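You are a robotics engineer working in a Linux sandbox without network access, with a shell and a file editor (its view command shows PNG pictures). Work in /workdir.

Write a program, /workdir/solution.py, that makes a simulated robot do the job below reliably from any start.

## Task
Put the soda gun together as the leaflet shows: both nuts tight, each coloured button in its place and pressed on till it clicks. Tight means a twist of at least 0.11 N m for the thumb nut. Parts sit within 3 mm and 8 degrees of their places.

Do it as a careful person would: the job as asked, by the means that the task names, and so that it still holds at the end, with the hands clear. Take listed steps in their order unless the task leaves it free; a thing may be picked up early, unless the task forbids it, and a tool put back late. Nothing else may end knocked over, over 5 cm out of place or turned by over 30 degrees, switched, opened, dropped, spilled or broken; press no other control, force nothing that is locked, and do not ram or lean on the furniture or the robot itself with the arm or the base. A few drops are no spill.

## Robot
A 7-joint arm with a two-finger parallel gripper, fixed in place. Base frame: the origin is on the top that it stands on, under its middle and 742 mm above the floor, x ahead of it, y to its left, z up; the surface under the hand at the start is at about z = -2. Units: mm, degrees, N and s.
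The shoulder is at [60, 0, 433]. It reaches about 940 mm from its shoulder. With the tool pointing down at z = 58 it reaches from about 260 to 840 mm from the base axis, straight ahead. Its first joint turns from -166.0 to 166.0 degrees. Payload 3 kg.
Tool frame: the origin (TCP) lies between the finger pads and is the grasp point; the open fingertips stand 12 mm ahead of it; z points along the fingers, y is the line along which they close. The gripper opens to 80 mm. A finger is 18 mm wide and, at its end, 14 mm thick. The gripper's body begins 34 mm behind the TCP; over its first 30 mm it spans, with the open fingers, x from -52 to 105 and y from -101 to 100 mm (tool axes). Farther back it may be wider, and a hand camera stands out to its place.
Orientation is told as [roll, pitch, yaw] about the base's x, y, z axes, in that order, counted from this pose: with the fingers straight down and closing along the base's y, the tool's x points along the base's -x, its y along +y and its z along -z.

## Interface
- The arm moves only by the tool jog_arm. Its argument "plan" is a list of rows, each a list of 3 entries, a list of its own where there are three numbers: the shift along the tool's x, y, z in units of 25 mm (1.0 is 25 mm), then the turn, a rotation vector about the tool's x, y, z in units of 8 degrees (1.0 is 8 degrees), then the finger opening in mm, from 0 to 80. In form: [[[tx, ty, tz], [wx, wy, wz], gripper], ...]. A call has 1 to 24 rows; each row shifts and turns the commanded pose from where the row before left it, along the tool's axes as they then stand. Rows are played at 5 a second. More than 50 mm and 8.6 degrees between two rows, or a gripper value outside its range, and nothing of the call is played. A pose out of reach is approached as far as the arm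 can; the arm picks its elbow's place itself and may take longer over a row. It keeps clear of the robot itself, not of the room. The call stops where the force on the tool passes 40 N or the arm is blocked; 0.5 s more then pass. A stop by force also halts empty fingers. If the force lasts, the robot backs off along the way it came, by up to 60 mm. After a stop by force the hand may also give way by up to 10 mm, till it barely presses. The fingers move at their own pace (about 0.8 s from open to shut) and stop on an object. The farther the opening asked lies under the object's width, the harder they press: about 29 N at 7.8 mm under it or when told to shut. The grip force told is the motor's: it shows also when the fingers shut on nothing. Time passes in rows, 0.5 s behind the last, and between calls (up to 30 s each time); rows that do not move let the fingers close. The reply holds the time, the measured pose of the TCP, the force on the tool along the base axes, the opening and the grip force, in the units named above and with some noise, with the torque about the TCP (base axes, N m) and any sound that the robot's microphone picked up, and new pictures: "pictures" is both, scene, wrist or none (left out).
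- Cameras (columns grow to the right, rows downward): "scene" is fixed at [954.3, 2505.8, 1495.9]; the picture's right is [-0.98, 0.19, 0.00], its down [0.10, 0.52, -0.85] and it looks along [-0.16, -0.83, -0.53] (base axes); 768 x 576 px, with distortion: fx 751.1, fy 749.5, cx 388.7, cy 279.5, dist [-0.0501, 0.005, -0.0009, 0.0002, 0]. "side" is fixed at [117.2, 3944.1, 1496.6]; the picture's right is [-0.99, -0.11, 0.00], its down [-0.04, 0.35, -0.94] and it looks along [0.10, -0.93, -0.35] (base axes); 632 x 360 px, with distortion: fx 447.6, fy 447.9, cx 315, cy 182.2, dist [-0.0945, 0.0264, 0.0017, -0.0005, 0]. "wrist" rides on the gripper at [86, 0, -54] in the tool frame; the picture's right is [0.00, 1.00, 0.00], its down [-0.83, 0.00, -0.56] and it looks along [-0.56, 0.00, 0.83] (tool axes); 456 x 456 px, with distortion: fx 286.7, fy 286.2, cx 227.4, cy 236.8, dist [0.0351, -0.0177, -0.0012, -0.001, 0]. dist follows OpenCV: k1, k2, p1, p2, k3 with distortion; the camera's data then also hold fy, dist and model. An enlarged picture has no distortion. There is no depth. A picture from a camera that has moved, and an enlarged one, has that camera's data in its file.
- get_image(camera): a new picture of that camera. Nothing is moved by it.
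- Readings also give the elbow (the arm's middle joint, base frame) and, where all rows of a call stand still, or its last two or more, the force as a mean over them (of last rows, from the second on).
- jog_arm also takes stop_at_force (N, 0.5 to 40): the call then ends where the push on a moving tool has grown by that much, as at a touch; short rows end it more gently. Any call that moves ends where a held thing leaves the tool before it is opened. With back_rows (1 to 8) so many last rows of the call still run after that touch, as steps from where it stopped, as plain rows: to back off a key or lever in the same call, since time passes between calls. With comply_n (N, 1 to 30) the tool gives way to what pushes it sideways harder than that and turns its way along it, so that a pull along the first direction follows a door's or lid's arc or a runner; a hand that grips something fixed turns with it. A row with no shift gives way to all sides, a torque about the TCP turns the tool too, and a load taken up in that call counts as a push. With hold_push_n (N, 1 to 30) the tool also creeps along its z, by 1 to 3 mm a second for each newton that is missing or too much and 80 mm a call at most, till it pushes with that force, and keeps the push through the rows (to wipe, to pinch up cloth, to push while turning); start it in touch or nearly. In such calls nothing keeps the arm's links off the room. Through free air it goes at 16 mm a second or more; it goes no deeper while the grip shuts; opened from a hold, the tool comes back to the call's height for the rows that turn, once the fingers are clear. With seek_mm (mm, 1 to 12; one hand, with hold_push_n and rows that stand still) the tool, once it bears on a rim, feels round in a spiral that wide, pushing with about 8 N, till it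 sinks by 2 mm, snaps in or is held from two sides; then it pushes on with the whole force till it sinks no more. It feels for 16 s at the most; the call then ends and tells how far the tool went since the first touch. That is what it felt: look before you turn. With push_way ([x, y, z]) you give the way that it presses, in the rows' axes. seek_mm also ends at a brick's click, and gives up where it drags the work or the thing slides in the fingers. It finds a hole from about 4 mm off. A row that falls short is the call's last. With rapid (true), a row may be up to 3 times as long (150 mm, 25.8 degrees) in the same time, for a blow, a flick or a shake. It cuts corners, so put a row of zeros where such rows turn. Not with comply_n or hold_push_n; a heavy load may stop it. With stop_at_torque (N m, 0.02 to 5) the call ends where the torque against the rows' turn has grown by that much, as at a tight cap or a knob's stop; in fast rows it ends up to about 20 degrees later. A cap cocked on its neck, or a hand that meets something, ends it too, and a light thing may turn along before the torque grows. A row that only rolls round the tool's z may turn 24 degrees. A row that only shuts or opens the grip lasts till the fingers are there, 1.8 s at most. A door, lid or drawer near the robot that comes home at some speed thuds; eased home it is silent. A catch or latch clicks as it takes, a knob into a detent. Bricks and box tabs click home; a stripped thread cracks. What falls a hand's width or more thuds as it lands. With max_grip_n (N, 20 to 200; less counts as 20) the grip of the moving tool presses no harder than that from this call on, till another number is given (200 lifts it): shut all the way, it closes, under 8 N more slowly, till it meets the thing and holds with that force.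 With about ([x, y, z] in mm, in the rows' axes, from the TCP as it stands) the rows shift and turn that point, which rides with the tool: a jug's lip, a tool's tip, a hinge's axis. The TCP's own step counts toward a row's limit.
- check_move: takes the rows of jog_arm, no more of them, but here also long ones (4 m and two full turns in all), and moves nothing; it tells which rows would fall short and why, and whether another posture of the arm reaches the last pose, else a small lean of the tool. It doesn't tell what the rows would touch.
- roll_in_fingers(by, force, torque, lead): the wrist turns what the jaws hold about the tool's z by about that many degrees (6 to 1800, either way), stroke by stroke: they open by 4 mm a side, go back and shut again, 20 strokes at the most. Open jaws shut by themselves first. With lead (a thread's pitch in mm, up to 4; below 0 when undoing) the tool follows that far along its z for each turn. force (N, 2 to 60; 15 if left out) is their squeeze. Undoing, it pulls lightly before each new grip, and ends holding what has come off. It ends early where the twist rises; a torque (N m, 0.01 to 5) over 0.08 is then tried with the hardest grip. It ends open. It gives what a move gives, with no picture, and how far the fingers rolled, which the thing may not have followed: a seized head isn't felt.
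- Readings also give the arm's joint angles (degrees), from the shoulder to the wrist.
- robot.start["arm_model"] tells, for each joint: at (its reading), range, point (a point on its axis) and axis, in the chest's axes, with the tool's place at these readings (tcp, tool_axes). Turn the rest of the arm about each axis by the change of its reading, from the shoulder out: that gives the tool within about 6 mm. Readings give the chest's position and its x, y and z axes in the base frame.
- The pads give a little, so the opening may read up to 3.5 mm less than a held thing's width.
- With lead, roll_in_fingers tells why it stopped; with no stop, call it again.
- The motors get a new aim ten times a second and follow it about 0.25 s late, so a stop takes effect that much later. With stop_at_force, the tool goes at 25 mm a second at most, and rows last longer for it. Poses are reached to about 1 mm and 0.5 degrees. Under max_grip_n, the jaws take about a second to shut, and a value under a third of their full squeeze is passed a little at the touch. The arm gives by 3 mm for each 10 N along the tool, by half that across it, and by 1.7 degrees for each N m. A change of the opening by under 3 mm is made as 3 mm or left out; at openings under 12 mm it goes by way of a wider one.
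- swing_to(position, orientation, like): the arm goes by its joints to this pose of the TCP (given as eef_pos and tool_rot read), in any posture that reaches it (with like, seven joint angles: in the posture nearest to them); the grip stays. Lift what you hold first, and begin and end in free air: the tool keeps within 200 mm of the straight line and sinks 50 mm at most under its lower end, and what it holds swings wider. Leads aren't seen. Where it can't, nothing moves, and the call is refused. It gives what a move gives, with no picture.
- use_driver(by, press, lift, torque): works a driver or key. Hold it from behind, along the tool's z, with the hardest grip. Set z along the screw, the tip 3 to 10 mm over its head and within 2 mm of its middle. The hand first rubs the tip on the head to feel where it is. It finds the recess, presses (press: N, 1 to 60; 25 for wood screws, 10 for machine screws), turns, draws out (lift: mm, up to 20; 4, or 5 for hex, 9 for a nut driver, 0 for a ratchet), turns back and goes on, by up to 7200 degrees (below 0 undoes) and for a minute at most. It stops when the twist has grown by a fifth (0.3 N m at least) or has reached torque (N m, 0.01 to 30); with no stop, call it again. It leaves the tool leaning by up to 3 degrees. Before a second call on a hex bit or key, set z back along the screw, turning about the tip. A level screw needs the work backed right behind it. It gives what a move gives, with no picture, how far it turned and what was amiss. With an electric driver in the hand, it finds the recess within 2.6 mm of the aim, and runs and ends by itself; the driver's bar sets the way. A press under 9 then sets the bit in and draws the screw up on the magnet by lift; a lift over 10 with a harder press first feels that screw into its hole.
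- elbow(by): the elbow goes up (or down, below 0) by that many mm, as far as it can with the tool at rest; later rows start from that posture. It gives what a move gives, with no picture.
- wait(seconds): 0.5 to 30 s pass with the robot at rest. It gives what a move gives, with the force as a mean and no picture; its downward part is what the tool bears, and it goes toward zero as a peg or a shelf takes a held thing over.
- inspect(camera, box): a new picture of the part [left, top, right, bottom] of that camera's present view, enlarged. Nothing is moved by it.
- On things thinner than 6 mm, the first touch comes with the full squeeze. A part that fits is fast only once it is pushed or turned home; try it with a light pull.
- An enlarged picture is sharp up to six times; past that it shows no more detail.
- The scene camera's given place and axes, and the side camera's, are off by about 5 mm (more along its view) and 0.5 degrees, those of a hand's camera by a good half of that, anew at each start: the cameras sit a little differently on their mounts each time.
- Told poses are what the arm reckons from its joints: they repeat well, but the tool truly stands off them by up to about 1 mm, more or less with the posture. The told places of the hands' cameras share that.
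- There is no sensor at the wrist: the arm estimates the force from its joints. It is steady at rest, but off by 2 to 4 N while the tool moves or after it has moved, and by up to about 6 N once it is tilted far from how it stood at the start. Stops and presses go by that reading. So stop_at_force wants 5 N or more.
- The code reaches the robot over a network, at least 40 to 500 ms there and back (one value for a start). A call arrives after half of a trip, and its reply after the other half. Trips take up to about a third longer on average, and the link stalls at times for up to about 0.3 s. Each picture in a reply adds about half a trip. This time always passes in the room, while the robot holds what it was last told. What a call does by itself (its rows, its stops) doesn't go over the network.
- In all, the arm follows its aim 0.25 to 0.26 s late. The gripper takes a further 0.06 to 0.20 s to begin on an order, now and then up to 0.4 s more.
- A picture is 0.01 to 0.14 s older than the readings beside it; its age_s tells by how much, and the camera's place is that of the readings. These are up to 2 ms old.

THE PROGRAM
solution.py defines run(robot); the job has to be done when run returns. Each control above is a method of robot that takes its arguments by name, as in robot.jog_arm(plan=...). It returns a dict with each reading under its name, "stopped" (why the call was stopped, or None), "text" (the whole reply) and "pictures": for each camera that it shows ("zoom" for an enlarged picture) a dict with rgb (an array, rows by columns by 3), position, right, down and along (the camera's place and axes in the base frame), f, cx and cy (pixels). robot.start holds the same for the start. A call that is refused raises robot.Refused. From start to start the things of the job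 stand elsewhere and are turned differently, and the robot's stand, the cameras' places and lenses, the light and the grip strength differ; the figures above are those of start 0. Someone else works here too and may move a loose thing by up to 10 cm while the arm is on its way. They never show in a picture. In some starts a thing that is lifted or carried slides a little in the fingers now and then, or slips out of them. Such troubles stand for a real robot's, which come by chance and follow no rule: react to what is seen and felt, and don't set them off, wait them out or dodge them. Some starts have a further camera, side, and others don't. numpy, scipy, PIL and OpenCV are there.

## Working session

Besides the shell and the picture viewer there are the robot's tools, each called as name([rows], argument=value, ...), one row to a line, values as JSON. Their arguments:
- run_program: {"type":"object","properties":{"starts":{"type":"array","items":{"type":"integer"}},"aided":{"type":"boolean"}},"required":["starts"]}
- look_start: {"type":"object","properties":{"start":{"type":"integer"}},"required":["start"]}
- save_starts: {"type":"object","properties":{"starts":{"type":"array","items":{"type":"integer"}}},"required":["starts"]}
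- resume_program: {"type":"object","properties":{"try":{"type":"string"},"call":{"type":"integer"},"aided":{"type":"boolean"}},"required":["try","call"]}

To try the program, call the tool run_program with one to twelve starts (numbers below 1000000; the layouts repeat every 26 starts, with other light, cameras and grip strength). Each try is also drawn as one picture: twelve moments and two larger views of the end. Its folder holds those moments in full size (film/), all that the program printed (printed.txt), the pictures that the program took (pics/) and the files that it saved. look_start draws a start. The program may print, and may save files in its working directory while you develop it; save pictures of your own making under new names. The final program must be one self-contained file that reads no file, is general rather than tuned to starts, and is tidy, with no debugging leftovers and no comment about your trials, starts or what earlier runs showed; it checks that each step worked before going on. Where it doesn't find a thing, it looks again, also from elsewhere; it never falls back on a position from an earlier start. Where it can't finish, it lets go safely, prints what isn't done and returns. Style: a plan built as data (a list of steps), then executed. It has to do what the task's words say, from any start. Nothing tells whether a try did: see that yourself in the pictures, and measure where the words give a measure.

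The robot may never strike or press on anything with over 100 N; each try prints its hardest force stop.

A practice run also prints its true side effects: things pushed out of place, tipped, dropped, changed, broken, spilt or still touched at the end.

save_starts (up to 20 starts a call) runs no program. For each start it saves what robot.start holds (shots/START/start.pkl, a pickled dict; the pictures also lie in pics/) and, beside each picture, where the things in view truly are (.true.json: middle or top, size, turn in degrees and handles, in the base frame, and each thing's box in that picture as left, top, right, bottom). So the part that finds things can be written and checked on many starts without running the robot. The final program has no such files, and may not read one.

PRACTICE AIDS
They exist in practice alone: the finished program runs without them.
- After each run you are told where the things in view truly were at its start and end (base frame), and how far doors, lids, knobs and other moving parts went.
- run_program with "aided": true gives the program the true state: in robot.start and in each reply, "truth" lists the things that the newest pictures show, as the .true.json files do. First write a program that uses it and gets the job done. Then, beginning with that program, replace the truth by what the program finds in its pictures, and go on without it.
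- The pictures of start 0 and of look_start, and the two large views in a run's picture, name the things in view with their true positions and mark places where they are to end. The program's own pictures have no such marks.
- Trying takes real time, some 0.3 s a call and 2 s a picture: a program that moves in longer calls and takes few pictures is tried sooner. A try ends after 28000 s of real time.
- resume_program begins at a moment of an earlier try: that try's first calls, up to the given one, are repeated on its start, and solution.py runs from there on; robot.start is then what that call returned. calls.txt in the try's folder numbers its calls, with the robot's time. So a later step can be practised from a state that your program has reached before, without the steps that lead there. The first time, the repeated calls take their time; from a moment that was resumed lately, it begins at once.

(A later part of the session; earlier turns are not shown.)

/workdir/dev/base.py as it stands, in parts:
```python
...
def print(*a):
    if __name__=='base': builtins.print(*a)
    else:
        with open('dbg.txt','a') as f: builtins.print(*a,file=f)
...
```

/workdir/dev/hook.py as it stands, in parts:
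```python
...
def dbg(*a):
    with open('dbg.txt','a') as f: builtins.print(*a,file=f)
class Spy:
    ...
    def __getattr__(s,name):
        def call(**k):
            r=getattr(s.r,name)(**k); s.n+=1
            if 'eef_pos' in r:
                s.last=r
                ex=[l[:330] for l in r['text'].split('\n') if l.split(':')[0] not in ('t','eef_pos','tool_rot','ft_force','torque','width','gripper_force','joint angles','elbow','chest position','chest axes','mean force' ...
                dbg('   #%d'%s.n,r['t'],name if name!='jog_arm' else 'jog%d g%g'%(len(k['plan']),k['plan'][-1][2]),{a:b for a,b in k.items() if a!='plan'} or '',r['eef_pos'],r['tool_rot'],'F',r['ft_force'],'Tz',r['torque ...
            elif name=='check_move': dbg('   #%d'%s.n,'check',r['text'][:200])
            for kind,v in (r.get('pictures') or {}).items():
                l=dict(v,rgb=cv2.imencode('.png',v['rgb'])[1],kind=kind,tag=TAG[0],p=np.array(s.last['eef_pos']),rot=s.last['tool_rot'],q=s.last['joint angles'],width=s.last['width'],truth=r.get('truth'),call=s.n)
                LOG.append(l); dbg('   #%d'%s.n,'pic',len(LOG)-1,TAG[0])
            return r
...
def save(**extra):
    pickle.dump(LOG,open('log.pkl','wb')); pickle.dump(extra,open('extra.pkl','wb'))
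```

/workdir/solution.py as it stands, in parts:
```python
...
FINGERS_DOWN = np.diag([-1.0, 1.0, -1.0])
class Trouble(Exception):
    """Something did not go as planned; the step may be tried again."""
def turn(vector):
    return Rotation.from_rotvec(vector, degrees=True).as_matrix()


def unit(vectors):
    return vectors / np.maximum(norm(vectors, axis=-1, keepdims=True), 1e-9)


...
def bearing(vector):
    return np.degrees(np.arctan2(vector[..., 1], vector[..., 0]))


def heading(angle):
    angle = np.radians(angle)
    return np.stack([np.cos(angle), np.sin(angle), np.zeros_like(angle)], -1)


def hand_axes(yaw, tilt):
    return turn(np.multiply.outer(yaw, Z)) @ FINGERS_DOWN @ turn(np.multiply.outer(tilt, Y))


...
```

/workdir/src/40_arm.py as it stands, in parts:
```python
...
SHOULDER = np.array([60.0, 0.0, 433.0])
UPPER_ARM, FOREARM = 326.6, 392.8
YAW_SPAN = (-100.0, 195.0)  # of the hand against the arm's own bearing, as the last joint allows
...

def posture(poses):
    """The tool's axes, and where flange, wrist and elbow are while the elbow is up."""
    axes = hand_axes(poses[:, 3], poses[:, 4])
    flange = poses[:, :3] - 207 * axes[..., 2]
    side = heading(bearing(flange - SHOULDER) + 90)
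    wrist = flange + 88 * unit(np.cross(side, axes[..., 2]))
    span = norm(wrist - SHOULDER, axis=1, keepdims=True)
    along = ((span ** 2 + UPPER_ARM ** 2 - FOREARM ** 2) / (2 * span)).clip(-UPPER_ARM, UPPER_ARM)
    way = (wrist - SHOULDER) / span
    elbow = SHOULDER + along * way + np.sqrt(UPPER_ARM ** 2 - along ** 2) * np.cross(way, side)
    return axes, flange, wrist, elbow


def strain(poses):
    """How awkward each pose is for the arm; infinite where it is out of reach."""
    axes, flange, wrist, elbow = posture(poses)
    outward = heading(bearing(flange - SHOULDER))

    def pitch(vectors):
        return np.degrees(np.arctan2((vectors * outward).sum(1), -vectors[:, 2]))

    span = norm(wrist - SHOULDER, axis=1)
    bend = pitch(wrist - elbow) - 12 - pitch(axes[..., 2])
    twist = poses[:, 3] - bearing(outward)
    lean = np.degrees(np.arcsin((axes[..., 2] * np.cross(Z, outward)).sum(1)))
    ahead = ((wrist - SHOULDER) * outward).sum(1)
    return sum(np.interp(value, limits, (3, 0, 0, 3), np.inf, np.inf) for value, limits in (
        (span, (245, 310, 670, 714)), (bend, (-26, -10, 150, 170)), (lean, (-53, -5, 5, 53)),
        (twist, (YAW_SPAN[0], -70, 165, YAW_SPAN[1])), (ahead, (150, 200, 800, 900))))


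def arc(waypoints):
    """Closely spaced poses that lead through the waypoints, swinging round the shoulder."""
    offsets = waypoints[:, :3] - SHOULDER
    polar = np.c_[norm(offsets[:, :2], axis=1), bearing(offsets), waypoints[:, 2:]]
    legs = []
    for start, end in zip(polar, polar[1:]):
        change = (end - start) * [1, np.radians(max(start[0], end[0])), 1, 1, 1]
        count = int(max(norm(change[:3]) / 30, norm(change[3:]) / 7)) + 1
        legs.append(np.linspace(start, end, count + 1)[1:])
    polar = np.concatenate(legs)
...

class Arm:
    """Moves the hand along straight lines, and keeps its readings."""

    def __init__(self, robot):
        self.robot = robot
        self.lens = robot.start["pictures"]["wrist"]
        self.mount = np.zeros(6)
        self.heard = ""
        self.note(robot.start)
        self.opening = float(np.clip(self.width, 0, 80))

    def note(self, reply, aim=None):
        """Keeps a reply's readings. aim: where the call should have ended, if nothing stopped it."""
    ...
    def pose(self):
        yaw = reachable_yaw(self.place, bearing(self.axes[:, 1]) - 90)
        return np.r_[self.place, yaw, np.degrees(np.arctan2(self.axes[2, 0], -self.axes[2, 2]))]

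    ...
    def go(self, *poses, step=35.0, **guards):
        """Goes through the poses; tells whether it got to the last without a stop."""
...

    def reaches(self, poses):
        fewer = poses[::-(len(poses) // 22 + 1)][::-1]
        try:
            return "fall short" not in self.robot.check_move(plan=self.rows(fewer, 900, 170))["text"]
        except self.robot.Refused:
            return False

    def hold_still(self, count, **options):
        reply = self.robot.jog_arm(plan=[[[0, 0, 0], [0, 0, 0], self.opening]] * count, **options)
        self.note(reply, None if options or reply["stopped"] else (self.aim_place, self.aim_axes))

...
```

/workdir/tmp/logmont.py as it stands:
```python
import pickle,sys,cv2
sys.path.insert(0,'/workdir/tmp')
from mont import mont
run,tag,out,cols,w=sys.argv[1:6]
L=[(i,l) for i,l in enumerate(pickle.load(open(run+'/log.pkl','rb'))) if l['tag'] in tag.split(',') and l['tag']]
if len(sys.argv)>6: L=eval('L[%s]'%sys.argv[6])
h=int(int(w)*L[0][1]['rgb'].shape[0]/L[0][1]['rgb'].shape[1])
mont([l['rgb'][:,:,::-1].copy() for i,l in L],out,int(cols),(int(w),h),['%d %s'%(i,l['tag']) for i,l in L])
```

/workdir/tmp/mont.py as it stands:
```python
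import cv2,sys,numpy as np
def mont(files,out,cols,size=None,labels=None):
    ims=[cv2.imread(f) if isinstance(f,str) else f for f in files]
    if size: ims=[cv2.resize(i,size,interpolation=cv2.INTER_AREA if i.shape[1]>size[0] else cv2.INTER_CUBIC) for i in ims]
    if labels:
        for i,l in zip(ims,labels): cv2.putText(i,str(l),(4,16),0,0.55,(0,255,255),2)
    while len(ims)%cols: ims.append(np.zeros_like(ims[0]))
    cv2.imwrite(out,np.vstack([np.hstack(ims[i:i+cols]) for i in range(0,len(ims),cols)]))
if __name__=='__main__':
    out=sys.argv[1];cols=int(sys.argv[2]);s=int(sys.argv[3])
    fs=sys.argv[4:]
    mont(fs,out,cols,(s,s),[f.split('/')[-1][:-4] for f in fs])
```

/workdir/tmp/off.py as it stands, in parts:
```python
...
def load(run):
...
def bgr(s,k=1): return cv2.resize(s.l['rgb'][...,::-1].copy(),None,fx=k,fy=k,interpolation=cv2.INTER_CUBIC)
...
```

run_program(starts=[26,29,32,67], aided=true)

```text
start 26: the program ran to its end; ended at 268 s after 222 calls; force stops 0; side effects: none; picture: runs/018_start26/film.png
truly, at the start (base frame, mm): valve middle [632.0, 415.0, 16.0], turned 126.0 degrees; valve middle [520.0, 474.0, 16.0], turned 172.0 degrees; valve middle [469.0, 642.0, 16.0], turned -37.0 degrees; valve middle [538.0, 188.0, 16.0], turned 121.0 degrees; valve middle [292.0, 264.0, 16.0], turned -176.0 degrees; valve middle [436.0, 318.0, 19.0], turned -65.0 degrees; button plate middle [694.0, 355.0, 14.0], turned -116.0 degrees; thumb nut middle [346.0, 393.0, 8.0], turned -31.0 degrees; thumb nut middle [371.0, 10.0, 8.0], turned -76.0 degrees; red button middle [619.0, 145.0, 5.0], turned 176.0 degrees; yellow button middle [230.0, 315.0, 5.0], turned -113.0 degrees; white button middle [352.0, 62.0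, 5.0], turned -130.0 degrees; orange button middle [288.0, -63.0, 5.0], turned -7.0 degrees; green button middle [402.0, 365.0, 5.0], turned 43.0 degrees; blue button middle [546.0, 81.0, 5.0], turned -50.0 degrees; leaflet middle [772.0, 62.0, 141.0], turned -134.0 degrees
truly, at the end (base frame, mm): valve middle [632.0, 415.0, 16.0], turned 126.0 degrees; valve middle [520.0, 474.0, 16.0], turned 172.0 degrees; valve middle [469.0, 642.0, 16.0], turned -37.0 degrees; valve middle [538.0, 188.0, 16.0], turned 121.0 degrees; valve middle [292.0, 264.0, 16.0], turned -176.0 degrees; valve middle [436.0, 318.0, 19.0], turned -65.0 degrees; button plate middle [694.0, 355.0, 14.0], turned -116.0 degrees; thumb nut middle [346.0, 393.0, 8.0], turned -31.0 degrees; thumb nut middle [371.0, 10.0, 8.0], turned -76.0 degrees; red button middle [619.0, 145.0, 5.0], turned 176.0 degrees; yellow button middle [230.0, 315.0, 5.0], turned -113.0 degrees; white button middle [352.0, 62.0, 5.0], turned -130.0 degrees; orange button middle [288.0, -63.0, 5.0], turned -7.0 degrees; green button middle [402.0, 365.0, 5.0], turned 43.0 degrees; blue button middle [546.0, 81.0, 5.0], turned -50.0 degrees

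start 29: the program ran to its end; ended at 34 s after 20 calls; force stops 0; side effects: none; picture: runs/018_start29/film.png
truly, at the start (base frame, mm): valve middle [304.0, 123.0, 20.0], turned 88.0 degrees; valve middle [399.0, 287.0, 17.0], turned 96.0 degrees; valve middle [229.0, 178.0, 17.0], turned -87.0 degrees; valve middle [413.0, 327.0, 17.0], turned -105.0 degrees; valve middle [294.0, 206.0, 20.0], turned -53.0 degrees; valve middle [82.0, 344.0, 17.0], turned 131.0 degrees; button plate middle [212.0, 304.0, 17.0], turned 5.0 degrees; thumb nut middle [560.0, 84.0, 9.0], turned -109.0 degrees; thumb nut middle [335.0, 312.0, 9.0], turned -146.0 degrees; red button middle [734.0, 188.0, 6.0], turned -148.0 degrees; yellow button middle [574.0, 342.0, 6.0], turned -79.0 degrees; white button middle [375.0, 43.0, 6.0], turned -171.0 degrees; orange button middle [729.0, 310.0, 6.0], turned -121.0 degrees; green button middle [479.0, 310.0, 6.0], turned -85.0 degrees; blue button middle [388.0, 1.0, 6.0], turned -110.0 degrees; leaflet middle [365.0, 507.0, 139.0], turned 2.0 degrees
truly, at the end (base frame, mm): valve middle [304.0, 123.0, 20.0], turned 88.0 degrees; valve middle [399.0, 287.0, 17.0], turned 96.0 degrees; valve middle [229.0, 178.0, 17.0], turned -87.0 degrees; valve middle [413.0, 327.0, 17.0], turned -105.0 degrees; valve middle [294.0, 206.0, 20.0], turned -53.0 degrees; valve middle [82.0, 344.0, 17.0], turned 131.0 degrees; button plate middle [212.0, 304.0, 17.0], turned 5.0 degrees; thumb nut middle [560.0, 84.0, 9.0], turned -109.0 degrees; thumb nut middle [335.0, 312.0, 9.0], turned -146.0 degrees; red button middle [734.0, 188.0, 6.0], turned -148.0 degrees; yellow button middle [574.0, 342.0, 6.0], turned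 -79.0 degrees; white button middle [375.0, 43.0, 6.0], turned -171.0 degrees; orange button middle [729.0, 310.0, 6.0], turned -121.0 degrees; green button middle [479.0, 310.0, 6.0], turned -85.0 degrees; blue button middle [388.0, 1.0, 6.0], turned -110.0 degrees; plate rest middle [212.0, 304.0, 6.0], turned 5.0 degrees
FAIL stopped in row 6: the arm was blocked (arm near the robot's body); the commanded pose is now the measured one

start 32: the program ran to its end; ended at 239 s after 225 calls; force stops 0; side effects: none; picture: runs/018_start32/film.png
truly, at the start (base frame, mm): valve middle [652.0, 455.0, 10.0], turned -176.0 degrees; valve middle [868.0, 174.0, 10.0], turned -105.0 degrees; valve middle [706.0, 221.0, 10.0], turned -61.0 degrees; valve middle [641.0, 310.0, 13.0], turned 75.0 degrees; valve middle [654.0, 381.0, 10.0], turned 34.0 degrees; valve middle [792.0, 138.0, 10.0], turned -120.0 degrees; button plate middle [682.0, 141.0, 8.0], turned -158.0 degrees; thumb nut middle [474.0, 461.0, 1.0], turned 110.0 degrees; thumb nut middle [567.0, 410.0, 1.0], turned 113.0 degrees; yellow button middle [543.0, 137.0, -2.0], turned 1.0 degrees; white button middle [387.0, 101.0, -2.0], turned 133.0 degrees; blue button middle [507.0, 157.0, -2.0], turned -35.0 degrees; plate rest middle [682.0, 141.0, -2.0], turned -158.0 degrees; leaflet middle [455.0, -67.0, 131.0], turned 179.0 degrees; valve stand middle [808.0, 260.0, -1.0], turned 177.0 degrees
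truly, at the end (base frame, mm): valve middle [652.0, 455.0, 10.0], turned -176.0 degrees; valve middle [654.0, 381.0, 10.0], turned 34.0 degrees; button plate middle [682.0, 141.0, 8.0], turned -158.0 degrees; thumb nut middle [567.0, 410.0, 1.0], turned 113.0 degrees; valve stand middle [808.0, 260.0, -1.0], turned 177.0 degrees

start 67: the program ran to its end; ended at 232 s after 223 calls; force stops 0; side effects: none; picture: runs/018_start67/film.png
truly, at the start (base frame, mm): valve middle [586.0, 469.0, 8.0], turned 142.0 degrees; valve middle [766.0, 435.0, 8.0], turned 42.0 degrees; valve middle [805.0, 301.0, 8.0], turned -116.0 degrees; valve middle [527.0, 66.0, 8.0], turned -70.0 degrees; valve middle [517.0, 322.0, 11.0], turned 27.0 degrees; valve middle [615.0, 303.0, -3.0], turned -46.0 degrees; button plate middle [694.0, 239.0, 7.0], turned -130.0 degrees; thumb nut middle [501.0, 16.0, 0.0], turned 103.0 degrees; thumb nut middle [631.0, 108.0, 0.0], turned 64.0 degrees; red button middle [371.0, 262.0, -3.0], turned -176.0 degrees; yellow button middle [492.0, 95.0, -3.0], turned 113.0 degrees; white button middle [316.0, 196.0, -3.0], turned -126.0 degrees; orange button middle [541.0, 125.0, -3.0], turned 53.0 degrees; green button middle [393.0, 311.0, -3.0], turned -67.0 degrees
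truly, at the end (base frame, mm):
```

```bash
cd /workdir; cat > tmp/d.sh <<'E'
#!/bin/bash
# compact view of dbg lines on stdin
sed -E -e 's/F \[[^]]*\] Tz [^ ]* //' -e 's/; the commanded pose.*//' -e 's/the force on the tool changed by as much as was asked/FORCE/' -e 's/, /,/g' -e 's/^ +//' -e "s/'stop_at_force': /saf/" | cut -c1-${1:-220}
E
chmod +x tmp/d.sh; grep -v pic runs/018_start29/dbg.txt | head -12 | tmp/d.sh; for n in 26 32 67; do grep -E "MOUNT|^\(" runs/018_start$n/dbg.txt; grep -c "fall short" runs/018_start$n/dbg.txt;  grep "fall short" runs/018_start$n/dbg.txt | head -3; done; grep jog runs/018_start26/dbg.txt | sed -E 's/.*q \[([^]]*)\].*/\1/' | tr -d ' ' | tr '\n' ' '; python tmp/logmont.py --help 2>/dev/null; cat > tmp/lm.py <<'E'
exec(open('/workdir/tmp/off.py').read())
run,tag,cols,w=sys.argv[1:5]
S=[(i,s) for i,s in enumerate(load(run)[0]) if s.tag.startswith(tuple(tag.split(',')))]
if len(sys.argv)>5: S=eval('S[%s]'%sys.argv[5])
mont([bgr(s) for i,s in S],'/workdir/tmp/a.png',int(cols),(int(w),int(w)),['%d %s'%(i,s.tag[:22]) for i,s in S])
E
python tmp/lm.py 018_start67 wide,tile 7 270
```

```text
#1 1.3 jog3 g80  [338.8,337.1,430.2] [0.0,0.0,0.0] w 79.9 0.1 q [48,-18,1,139,0,59,49]
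#2 4.7 jog12 g80  [134.7,423.4,432.5] [-0.1,24.0,80.0] w 79.9 0.1 q [66,-5,12,121,0,87,0]
#4 8.3 jog11 g80  [378.3,171.8,374.8] [-0.1,30.3,28.4] w 79.9 0.0 q [43,-9,-14,135,-1,84,1]
#6 11.3 jog5 g80  [307.8,135.8,226.9] [0.0,-0.2,28.7] w 79.9 0.1 q [75,-31,-63,173,-55,34,35]
#8 13.8 jog5 g80  [391.9,180.8,145.2] [0.0,30.4,28.5] w 79.9 0.0 q [150,-37,-126,135,-36,60,26]
#10 17.3 jog11 g80  [362.4,162.8,136.8] [0.3,0.0,-46.5] w 79.9 0.0 q [161,-18,-147,158,-60,11,119]
#12 20.8 jog11 g80  [340.2,150.7,140.5] [0.2,-15.1,33.8] w 79.9 0.1 q [131,-28,-126,158,-123,16,87]
#14 24.2 jog11 g80  [360.4,166.6,135.8] [0.0,0.0,113.9] w 79.9 0.0 q [136,-29,-124,156,-77,24,-30]
#16 27.8 jog11 g80  [383.5,169.5,140.6] [0.2,-15.3,-166.5] w 79.9 0.1 q [127,-47,-113,146,-61,51,-125]
#18 30.3 jog6 g80  [335.3,158.1,158.4] [0.1,25.2,-166.7] w 79.9 0.0 q [115,-34,-106,165,-130,35,-65]
#20 33.6 jog10 g80  [359.4,141.9,185.2] [0.2,15.0,167.6] w 79.9 0.0 q [142,-3,-128,163,-85,9,-69] stops so far: 1 stopped in row 6: the arm was blocked (arm near the robot's body)
Traceback (most recent call last):
MOUNT [-0.51 -1.08 -4.76  0.38 -0.23 -0.04] Frame(origin=array([502.75, 317.27,  68.48]), yaw=50.830967488174984)
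0
MOUNT [-2.37 -2.79 -0.42  0.22 -0.   -0.28] Frame(origin=array([576.9 , 260.04,  61.83]), yaw=-2.3958287132034286)
0
MOUNT [ 0.28 -2.02  5.46  0.01  0.19 -0.14] Frame(origin=array([516.34, 224.99,  60.52]), yaw=45.838991683754806)
0
19,-20,-22,138,-8,60,2 33,-5,-7,121,0,87,0 39,25,-4,88,1,95,-1 39,10,-3,139,1,29,0 39,46,-4,89,2,73,-1 54,32,-16,125,21,24,60 30,27,3,139,-6,-1,-1 7,34,25,124,-31,27,-63 -7,49,44,107,-36,56,-144 7,28,21,130,-104,11,-74 -6,25,36,123,-24,38,-89 -9,-28,35,154,20,51,40 0,27,42,100,-21,60,79 13,32,46,95,-25,63,82 -41,-16,37,151,14,60,-1 -42,-21,32,157,13,62,-7 -34,-14,64,153,23,35,39 -10,35,50,108,-34,52,87 10,55,44,71,-38,67,71 19,55,47,73,-41,67,68 -5,30,58,121,-36,47,90 -75,28,113,156,-25,42,91 -107,69,129,153,-22,105,54 -63,74,108,156,-70,86,-41 -38,81,92,149,-74,88,-114 -22,80,92,126,-80,85,-121 -9,68,86,120,-73,75,47 -3,62,82,118,-68,71,109 19,72,73,73,-67,80,73 8,76,78,67,-73,84,-31 -20,73,85,108,-75,80,-49 -53,73,95,146,-76,79,-56 -82,80,91,151,-64,84,-99 -98,79,92,150,-73,85,-113 -75,55,105,156,-53,71,46 -7,75,80,78,-74,83,-127 0,77,78,65,-73,85,-146 -3,73,73,68,-68,81,-28 -15,72,74,71,-68,81,-23 -39,70,79,92,-70,78,-56 -69,67,89,112,-69,81,-94 -110,72,93,141,-76,78,-105 -93,78,66,149,-94,71,-112 -84,80,69,144,-87,84,41 -78,82,68,145,-87,83,49 -86,73,72,148,-85,69,-108 -78,83,68,143,-103,71,36 49,31,-23,148,21,5,82 20,32,-7,134,18,13,56 4,31,3,136,-8,11,0 17,31,3,133,-7,15,12 -3,35,19,129,-34,20,-60 13,39,1,119,-2,22,16 6,41,9,113,-31,31,-49 10,51,18,86,-20,45,-52 28,46,2,92,-2,41,32 34,53,2,87,-3,39,38 21,55,16,86,-20,41,-28 5,63,38,85,-39,56,-139 0,51,34,99,-24,41,-91 24,27,13,130,-16,22,-7 47,38,-4,120,6,21,68 46,33,-3,130,7,15,66 27,22,10,140,-14,17,5 35,29,3,136,-6,13,30 47,30,-4,136,8,13,65 50,32,-1,134,3,13,60 29,33,12,133,-27,15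,-8 37,32,11,136,-27,13,0 19,36,26,132,-48,20,-62 12,26,20,152,-69,9,-79 26,23,16,151,-39,18,5 36,26,18,149,-39,18,16 24,29,20,149,-74,10,-78 15,57,34,93,-42,43,-125 27,49,18,98,-24,35,-44 46,65,16,65,-20,51,-23 58,54,2,76,-2,48,61 9,28,0,134,5,37,5 0,24,-9,154,-2,31,-7 -70,16,40,154,-9,33,-155 -66,21,34,155,-16,27,-151 
```

View /workdir/tmp/a.png

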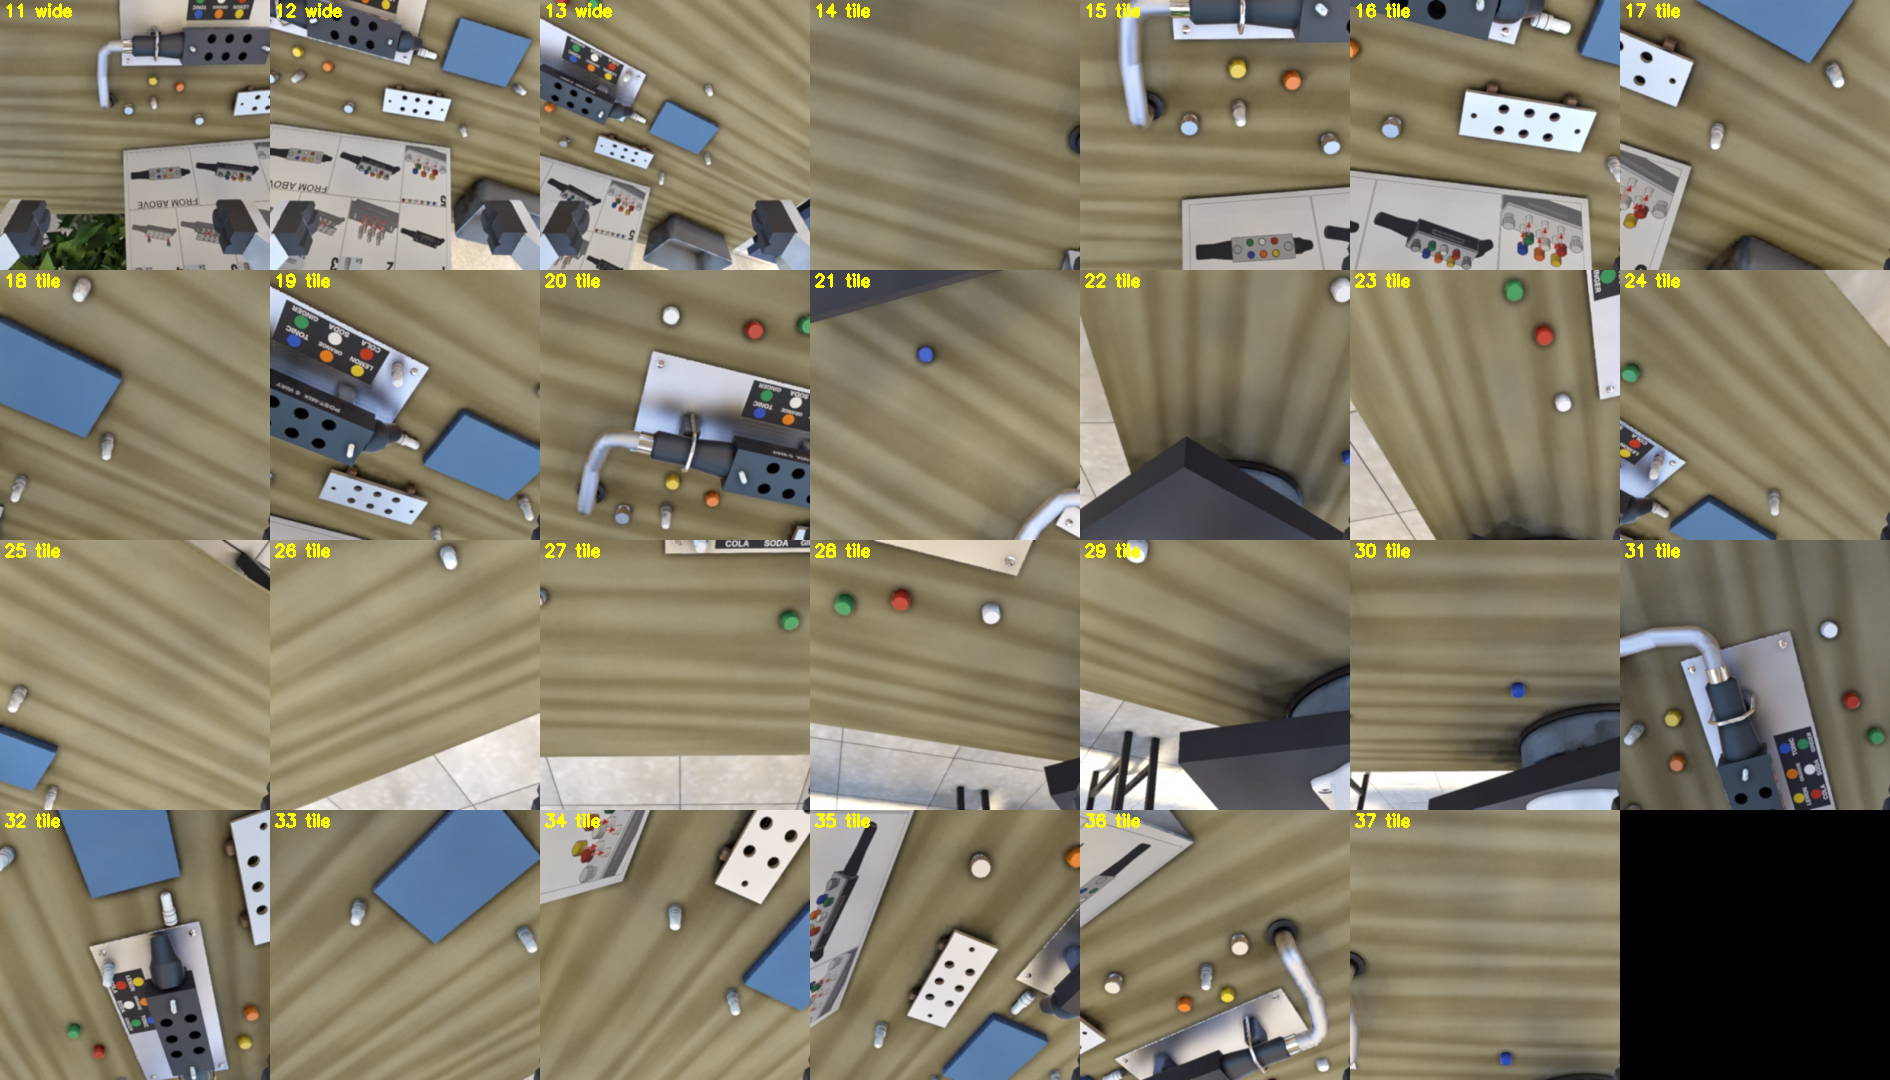

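```bash
cd /workdir && python - <<'E'
s=open('src/40_arm.py').read()
a=s.index('def posture(poses)'); b=s.index('class Arm:')
s=s[:a]+'''def posture(poses):
    """The tool's place and axes, and roughly where wrist and elbow are while the elbow is up."""
    axes = hand_axes(poses[:, 3], poses[:, 4])
    flange = poses[:, :3] - 207 * axes[..., 2]
    side = heading(bearing(flange - SHOULDER) + 90)
    wrist = flange + 88 * unit(np.cross(side, axes[..., 2]))
    span = norm(wrist - SHOULDER, axis=1, keepdims=True)
    along = ((span ** 2 + UPPER_ARM ** 2 - FOREARM ** 2) / (2 * span)).clip(-UPPER_ARM, UPPER_ARM)
    way = (wrist - SHOULDER) / span
    elbow = SHOULDER + along * way + np.sqrt(UPPER_ARM ** 2 - along ** 2) * np.cross(way, side)
    return poses[:, :3], axes, wrist, elbow


def strain(poses):
    """How awkward each pose is for the arm; infinite where it is out of reach."""
    _, axes, wrist, elbow = posture(poses)
    outward = heading(bearing(poses[:, :3] - 207 * axes[..., 2] - SHOULDER))

    def pitch(vectors):
        return np.degrees(np.arctan2((vectors * outward).sum(1), -vectors[:, 2]))

    span = norm(wrist - SHOULDER, axis=1)
    bend = pitch(wrist - elbow) - 12 - pitch(axes[..., 2])
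    twist = poses[:, 3] - bearing(outward)
    lean = np.degrees(np.arcsin((axes[..., 2] * np.cross(Z, outward)).sum(1)))
    ahead = ((wrist - SHOULDER) * outward).sum(1)
    return sum(np.interp(value, limits, (3, 0, 0, 3), np.inf, np.inf) for value, limits in (
        (span, (245, 310, 670, 714)), (bend, (-26, -10, 150, 170)), (lean, (-53, -5, 5, 53)),
        (twist, (YAW_SPAN[0], -70, 165, YAW_SPAN[1])), (ahead, (150, 200, 800, 900))))


class Linkage:
    """The arm's joints, as the robot describes them."""

    def __init__(self, start):
        self.model = {key: np.array(value, float) for key, value in start["arm_model"].items()}
        self.chest = np.array(start["chest position"], float)

    def posture(self, joints):
        """The tool's place and axes, the wrist and the elbow, for rows of joint angles."""
        model, shift, axes, pivots = self.model, self.chest, np.eye(3), []
        for angles, point, axis in zip((joints - model["at"]).T, model["point"], unit(model["axis"])):
            pivots.append(shift + axes @ point)
            axes = axes @ turn(np.outer(angles, axis))
            shift = pivots[-1] - axes @ point
        return shift + axes @ model["tcp"], axes @ model["tool_axes"].T, pivots[5], pivots[3]

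    def solve(self, pose):
        """Joint angles for the pose, with the elbow up; None if there are none."""
        axes = hand_axes(*pose[3:])
        way = bearing(pose[:3] - 207 * axes[:, 2] - SHOULDER)
        low, high = (self.model["range"] + [3, -3]).T

        def misses(joints):
            place, reached, _, _ = self.posture(joints)
            return np.c_[place - pose[:3], 200 * (reached - axes).reshape(-1, 9),
                         joints * [0, 0, 0.03, 0, 0.015, 0, 0]]

        def slopes(joints):
            rows = misses(joints + 0.01 * np.eye(8, 7))
            return (rows[:7] - rows[7]).T / 0.01

        guess = np.clip([way, 30, 0, 120, 0, 40, way - pose[3]], low, high)
        found = least_squares(lambda joints: misses(joints[None])[0], guess, slopes, (low, high),
                              ftol=1e-4, max_nfev=80)
        return found.x if norm(found.fun[:12]) < 1 and abs(found.x[2]) < 60 else None


'''+s[b:]
s=s.replace('''        self.mount = np.zeros(6)
        self.heard''','''        self.linkage = Linkage(robot.start)
        self.mount = np.zeros(6)
        self.heard''')
s=s.replace('''    def reaches(self, poses):''','''    def swing(self, pose, joints):
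        """Goes by the joints to a pose in free air."""
        angles = Rotation.from_matrix(hand_axes(*pose[3:]) @ FINGERS_DOWN).as_euler("xyz", degrees=True)
        reply = self.robot.swing_to(position=pose[:3].tolist(), orientation=angles.tolist(),
                                    like=joints.tolist())
        self.note(reply)
        if reply["stopped"]:
            raise Trouble(reply["stopped"])

    def reaches(self, poses):''')
open('src/40_arm.py','w').write(s)
s=open('dev/hook.py').read()
s=s.replace("{a:b for a,b in k.items() if a!='plan'} or ''","{a:(np.round(b,1).tolist() if a!='like' else np.round(b).astype(int).tolist()) for a,b in k.items() if a not in('plan','orientation')} or ''")
s=s.replace("            r=getattr(s.r,name)(**k); s.n+=1\n","""            s.n+=1
            try: r=getattr(s.r,name)(**k)
            except s.Refused as e:
                dbg('   #%d'%s.n,'REFUSED',name,{a:b for a,b in k.items() if a!='plan'},e); raise
""")
open('dev/hook.py','w').write(s)
E
cat > tmp/t11.py <<'E'
exec(open('/workdir/tmp/off.py').read())
for n in (26,67):
    st=pickle.load(open(f'shots/{n}/start.pkl','rb')); lk=Linkage(st)
    L=pickle.load(open(f'runs/018_start{n}/log.pkl','rb'))
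    p,a,w,e=lk.posture(np.array([l['q'] for l in L])); print(np.abs(p-[l['p'] for l in L]).max(0))
for pose in ([500,300,100,96,0],[500,300,100,-60,45],[864,-269,40,162,40],[201,-20,15,-8,45],[201,-20,15,172,-25],[400,0,30,90,45],[400,0,30,-90,45],[400,0,30,-90,-25],[330,0,30,90,30],[700,0,30,90,50]):
    t=time.time(); q=lk.solve(np.array(pose,float)); print(pose,q,strain(np.array([pose],float)),'%.2f'%(time.time()-t))
E
python tmp/t11.py
cat > dev/e10.py <<'E'
def run(robot):
    robot=Spy(robot); arm=Arm(robot)
    for pose in ([430,-200,200,-100,0],[250,620,200,250,30],[500,300,160,96,0],[500,300,190,96,0],[503,300,190,96,0],[250,-30,75,-8,45]):
        pose=np.array(pose,float); arm.swing(pose,arm.linkage.solve(pose))
        if pose[0]>=500: arm.hold_still(1)
    dbg(arm.reaches(np.array([[201,-20,22,-8,45.]])))
    arm.go(np.array([201,-20,22,-8,45.]))
    save()
E
cat src/*.py dev/hook.py dev/e10.py > solution.py
```

```text
[0.99 1.22 1.03]
[1.02 0.97 0.83]
[500, 300, 100, 96, 0] [ 34.27  34.55  -0.   127.39  -0.    18.05 -61.72] [0.] 0.01
[500, 300, 100, -60, 45] [ 14.61  40.24   9.57 117.98  58.14  46.9   32.07] [3.3] 0.01
[864, -269, 40, 162, 40] [ -18.69   89.37    0.5    45.41    0.61    5.22 -181.45] [4.27] 0.00
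[201, -20, 15, -8, 45] [ -8.02  41.78  -0.04 156.98  -0.04  26.23  -0.01] [0.07] 0.01
[201, -20, 15, 172, -25] [  -8.02   41.93   -0.02  168.35    0.03   -5.28 -180.06] [inf] 0.01
[400, 0, 30, 90, 45] [ 26.35  40.58 -10.89 140.45 -69.95  38.16  -2.72] [2.22] 0.00
[400, 0, 30, -90, 45] [-26.23  40.56  10.76 140.46  70.    38.24   2.69] [2.22] 0.00
[400, 0, 30, -90, -25] [ 52.47  47.53 -28.47 152.15  16.95  -3.05 103.15] [inf] 0.01
[330, 0, 30, 90, 30] [ 12.49  35.61  -5.75 150.73 -93.73  26.42  12.88] [2.47] 0.01
[700, 0, 30, 90, 50] [ 20.4   65.13 -11.99  83.75 -46.39  56.61 -40.99] [2.69] 0.01
```

run_program(starts=[12], aided=true)

```text
start 12: the program ran to its end; ended at 22 s after 11 calls; force stops 0; side effects: none; picture: runs/019_start12/film.png
truly, at the start (base frame, mm): 
truly, at the end (base frame, mm): valve middle [351.0, -421.0, 8.0], turned 20.0 degrees; valve middle [148.0, -621.0, 8.0], turned -151.0 degrees; valve middle [303.0, -411.0, 8.0], turned -153.0 degrees; valve middle [65.0, -595.0, 8.0], turned 38.0 degrees; valve middle [344.0, -526.0, 8.0], turned -126.0 degrees; valve middle [188.0, -428.0, 11.0], turned -102.0 degrees; button plate middle [195.0, -710.0, 8.0], turned 157.0 degrees; thumb nut middle [9.0, -469.0, 0.0], turned 54.0 degrees; thumb nut middle [59.0, -501.0, 0.0], turned 100.0 degrees; red button middle [3.0, -305.0, -3.0], turned -41.0 degrees; yellow button middle [252.0, -317.0, -3.0], turned 1.0 degrees; white button middle [49.0, -288.0, -3.0], turned -27.0 degrees; orange button middle [153.0, -293.0, -3.0], turned -65.0 degrees; green button middle [218.0, -373.0, -3.0], turned -153.0 degrees; blue button middle [18.0, -540.0, -3.0], turned -95.0 degrees
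```

```bash
cd /workdir && cat runs/019_start12/dbg.txt | tmp/d.sh 220; cat dev/e10.py; wc -l src/*.py dev/*.py
```

```text
#1 3.6 swing_to {'position': [430.0,-200.0,200.0],'like': [-28,7,0,152,0,21,72]} [429.6,-200.0,199.8] [0.1,0.0,-100.2] w 80.0 0.1 q [-25,6,-2,152,0,20,71]
#2 10.2 swing_to {'position': [250.0,620.0,200.0],'like': [77,33,-4,124,1,-6,-177]} [249.9,620.4,200.3] [0.1,30.0,-110.0] w 80.0 0.0 q [76,32,-5,123,-10,-6,-166]
#3 13.6 swing_to {'position': [500.0,300.0,160.0],'like': [34,26,0,130,0,24,-62]} [500.3,299.6,159.7] [0.1,-0.2,95.7] w 80.0 0.1 q [34,25,0,130,0,24,-62]
#4 14.4 jog1 g80  [499.8,300.0,159.7] [0.1,-0.2,95.8] w 80.0 0.0 q [34,25,0,130,0,24,-62]
#5 15.6 swing_to {'position': [500.0,300.0,190.0],'like': [34,21,0,131,0,28,-62]} [500.3,300.1,190.0] [0.1,-0.2,95.8] w 80.0 0.1 q [34,21,0,130,0,28,-61]
#6 16.4 jog1 g80  [500.3,300.2,189.9] [0.1,-0.2,95.8] w 80.0 0.1 q [34,21,0,130,0,28,-61]
#7 17.3 swing_to {'position': [503.0,300.0,190.0],'like': [34,22,0,130,0,28,-62]} [503.1,299.9,190.0] [0.1,-0.2,95.8] w 80.0 0.0 q [34,21,0,130,0,28,-62]
#8 18.2 jog1 g80  [502.8,300.0,189.9] [0.1,-0.2,95.8] w 80.0 0.1 q [34,21,0,130,0,28,-62]
#9 20.5 swing_to {'position': [250.0,-30.0,75.0],'like': [-8,28,0,156,-1,41,0]} [249.2,-29.6,74.6] [0.1,45.0,-7.9] w 80.0 0.0 q [-8,28,0,156,0,40,0]
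#10 check every row is in reach
True
#11 21.9 jog3 g80  [202.0,-20.1,22.5] [0.0,45.1,-8.0] w 80.0 0.0 q [-8,40,0,157,0,27,0]
def run(robot):
    robot=Spy(robot); arm=Arm(robot)
    for pose in ([430,-200,200,-100,0],[250,620,200,250,30],[500,300,160,96,0],[500,300,190,96,0],[503,300,190,96,0],[250,-30,75,-8,45]):
        pose=np.array(pose,float); arm.swing(pose,arm.linkage.solve(pose))
        if pose[0]>=500: arm.hold_still(1)
    dbg(arm.reaches(np.array([[201,-20,22,-8,45.]])))
    arm.go(np.array([201,-20,22,-8,45.]))
    save()
   19 src/10_head.py
  142 src/20_geometry.py
  110 src/30_camera.py
  204 src/40_arm.py
   75 src/50_gun.py
  241 src/60_parts.py
  131 src/70_bench.py
   66 src/80_scout.py
   65 dev/base.py
   30 dev/e1.py
    8 dev/e10.py
   23 dev/e2.py
   37 dev/e3.py
   37 dev/e4.py
   17 dev/e5.py
   29 dev/e6.py
   27 dev/e7.py
   20 dev/e8.py
   24 dev/e9.py
   29 dev/hook.py
   18 dev/phys.py
 1352 total
```

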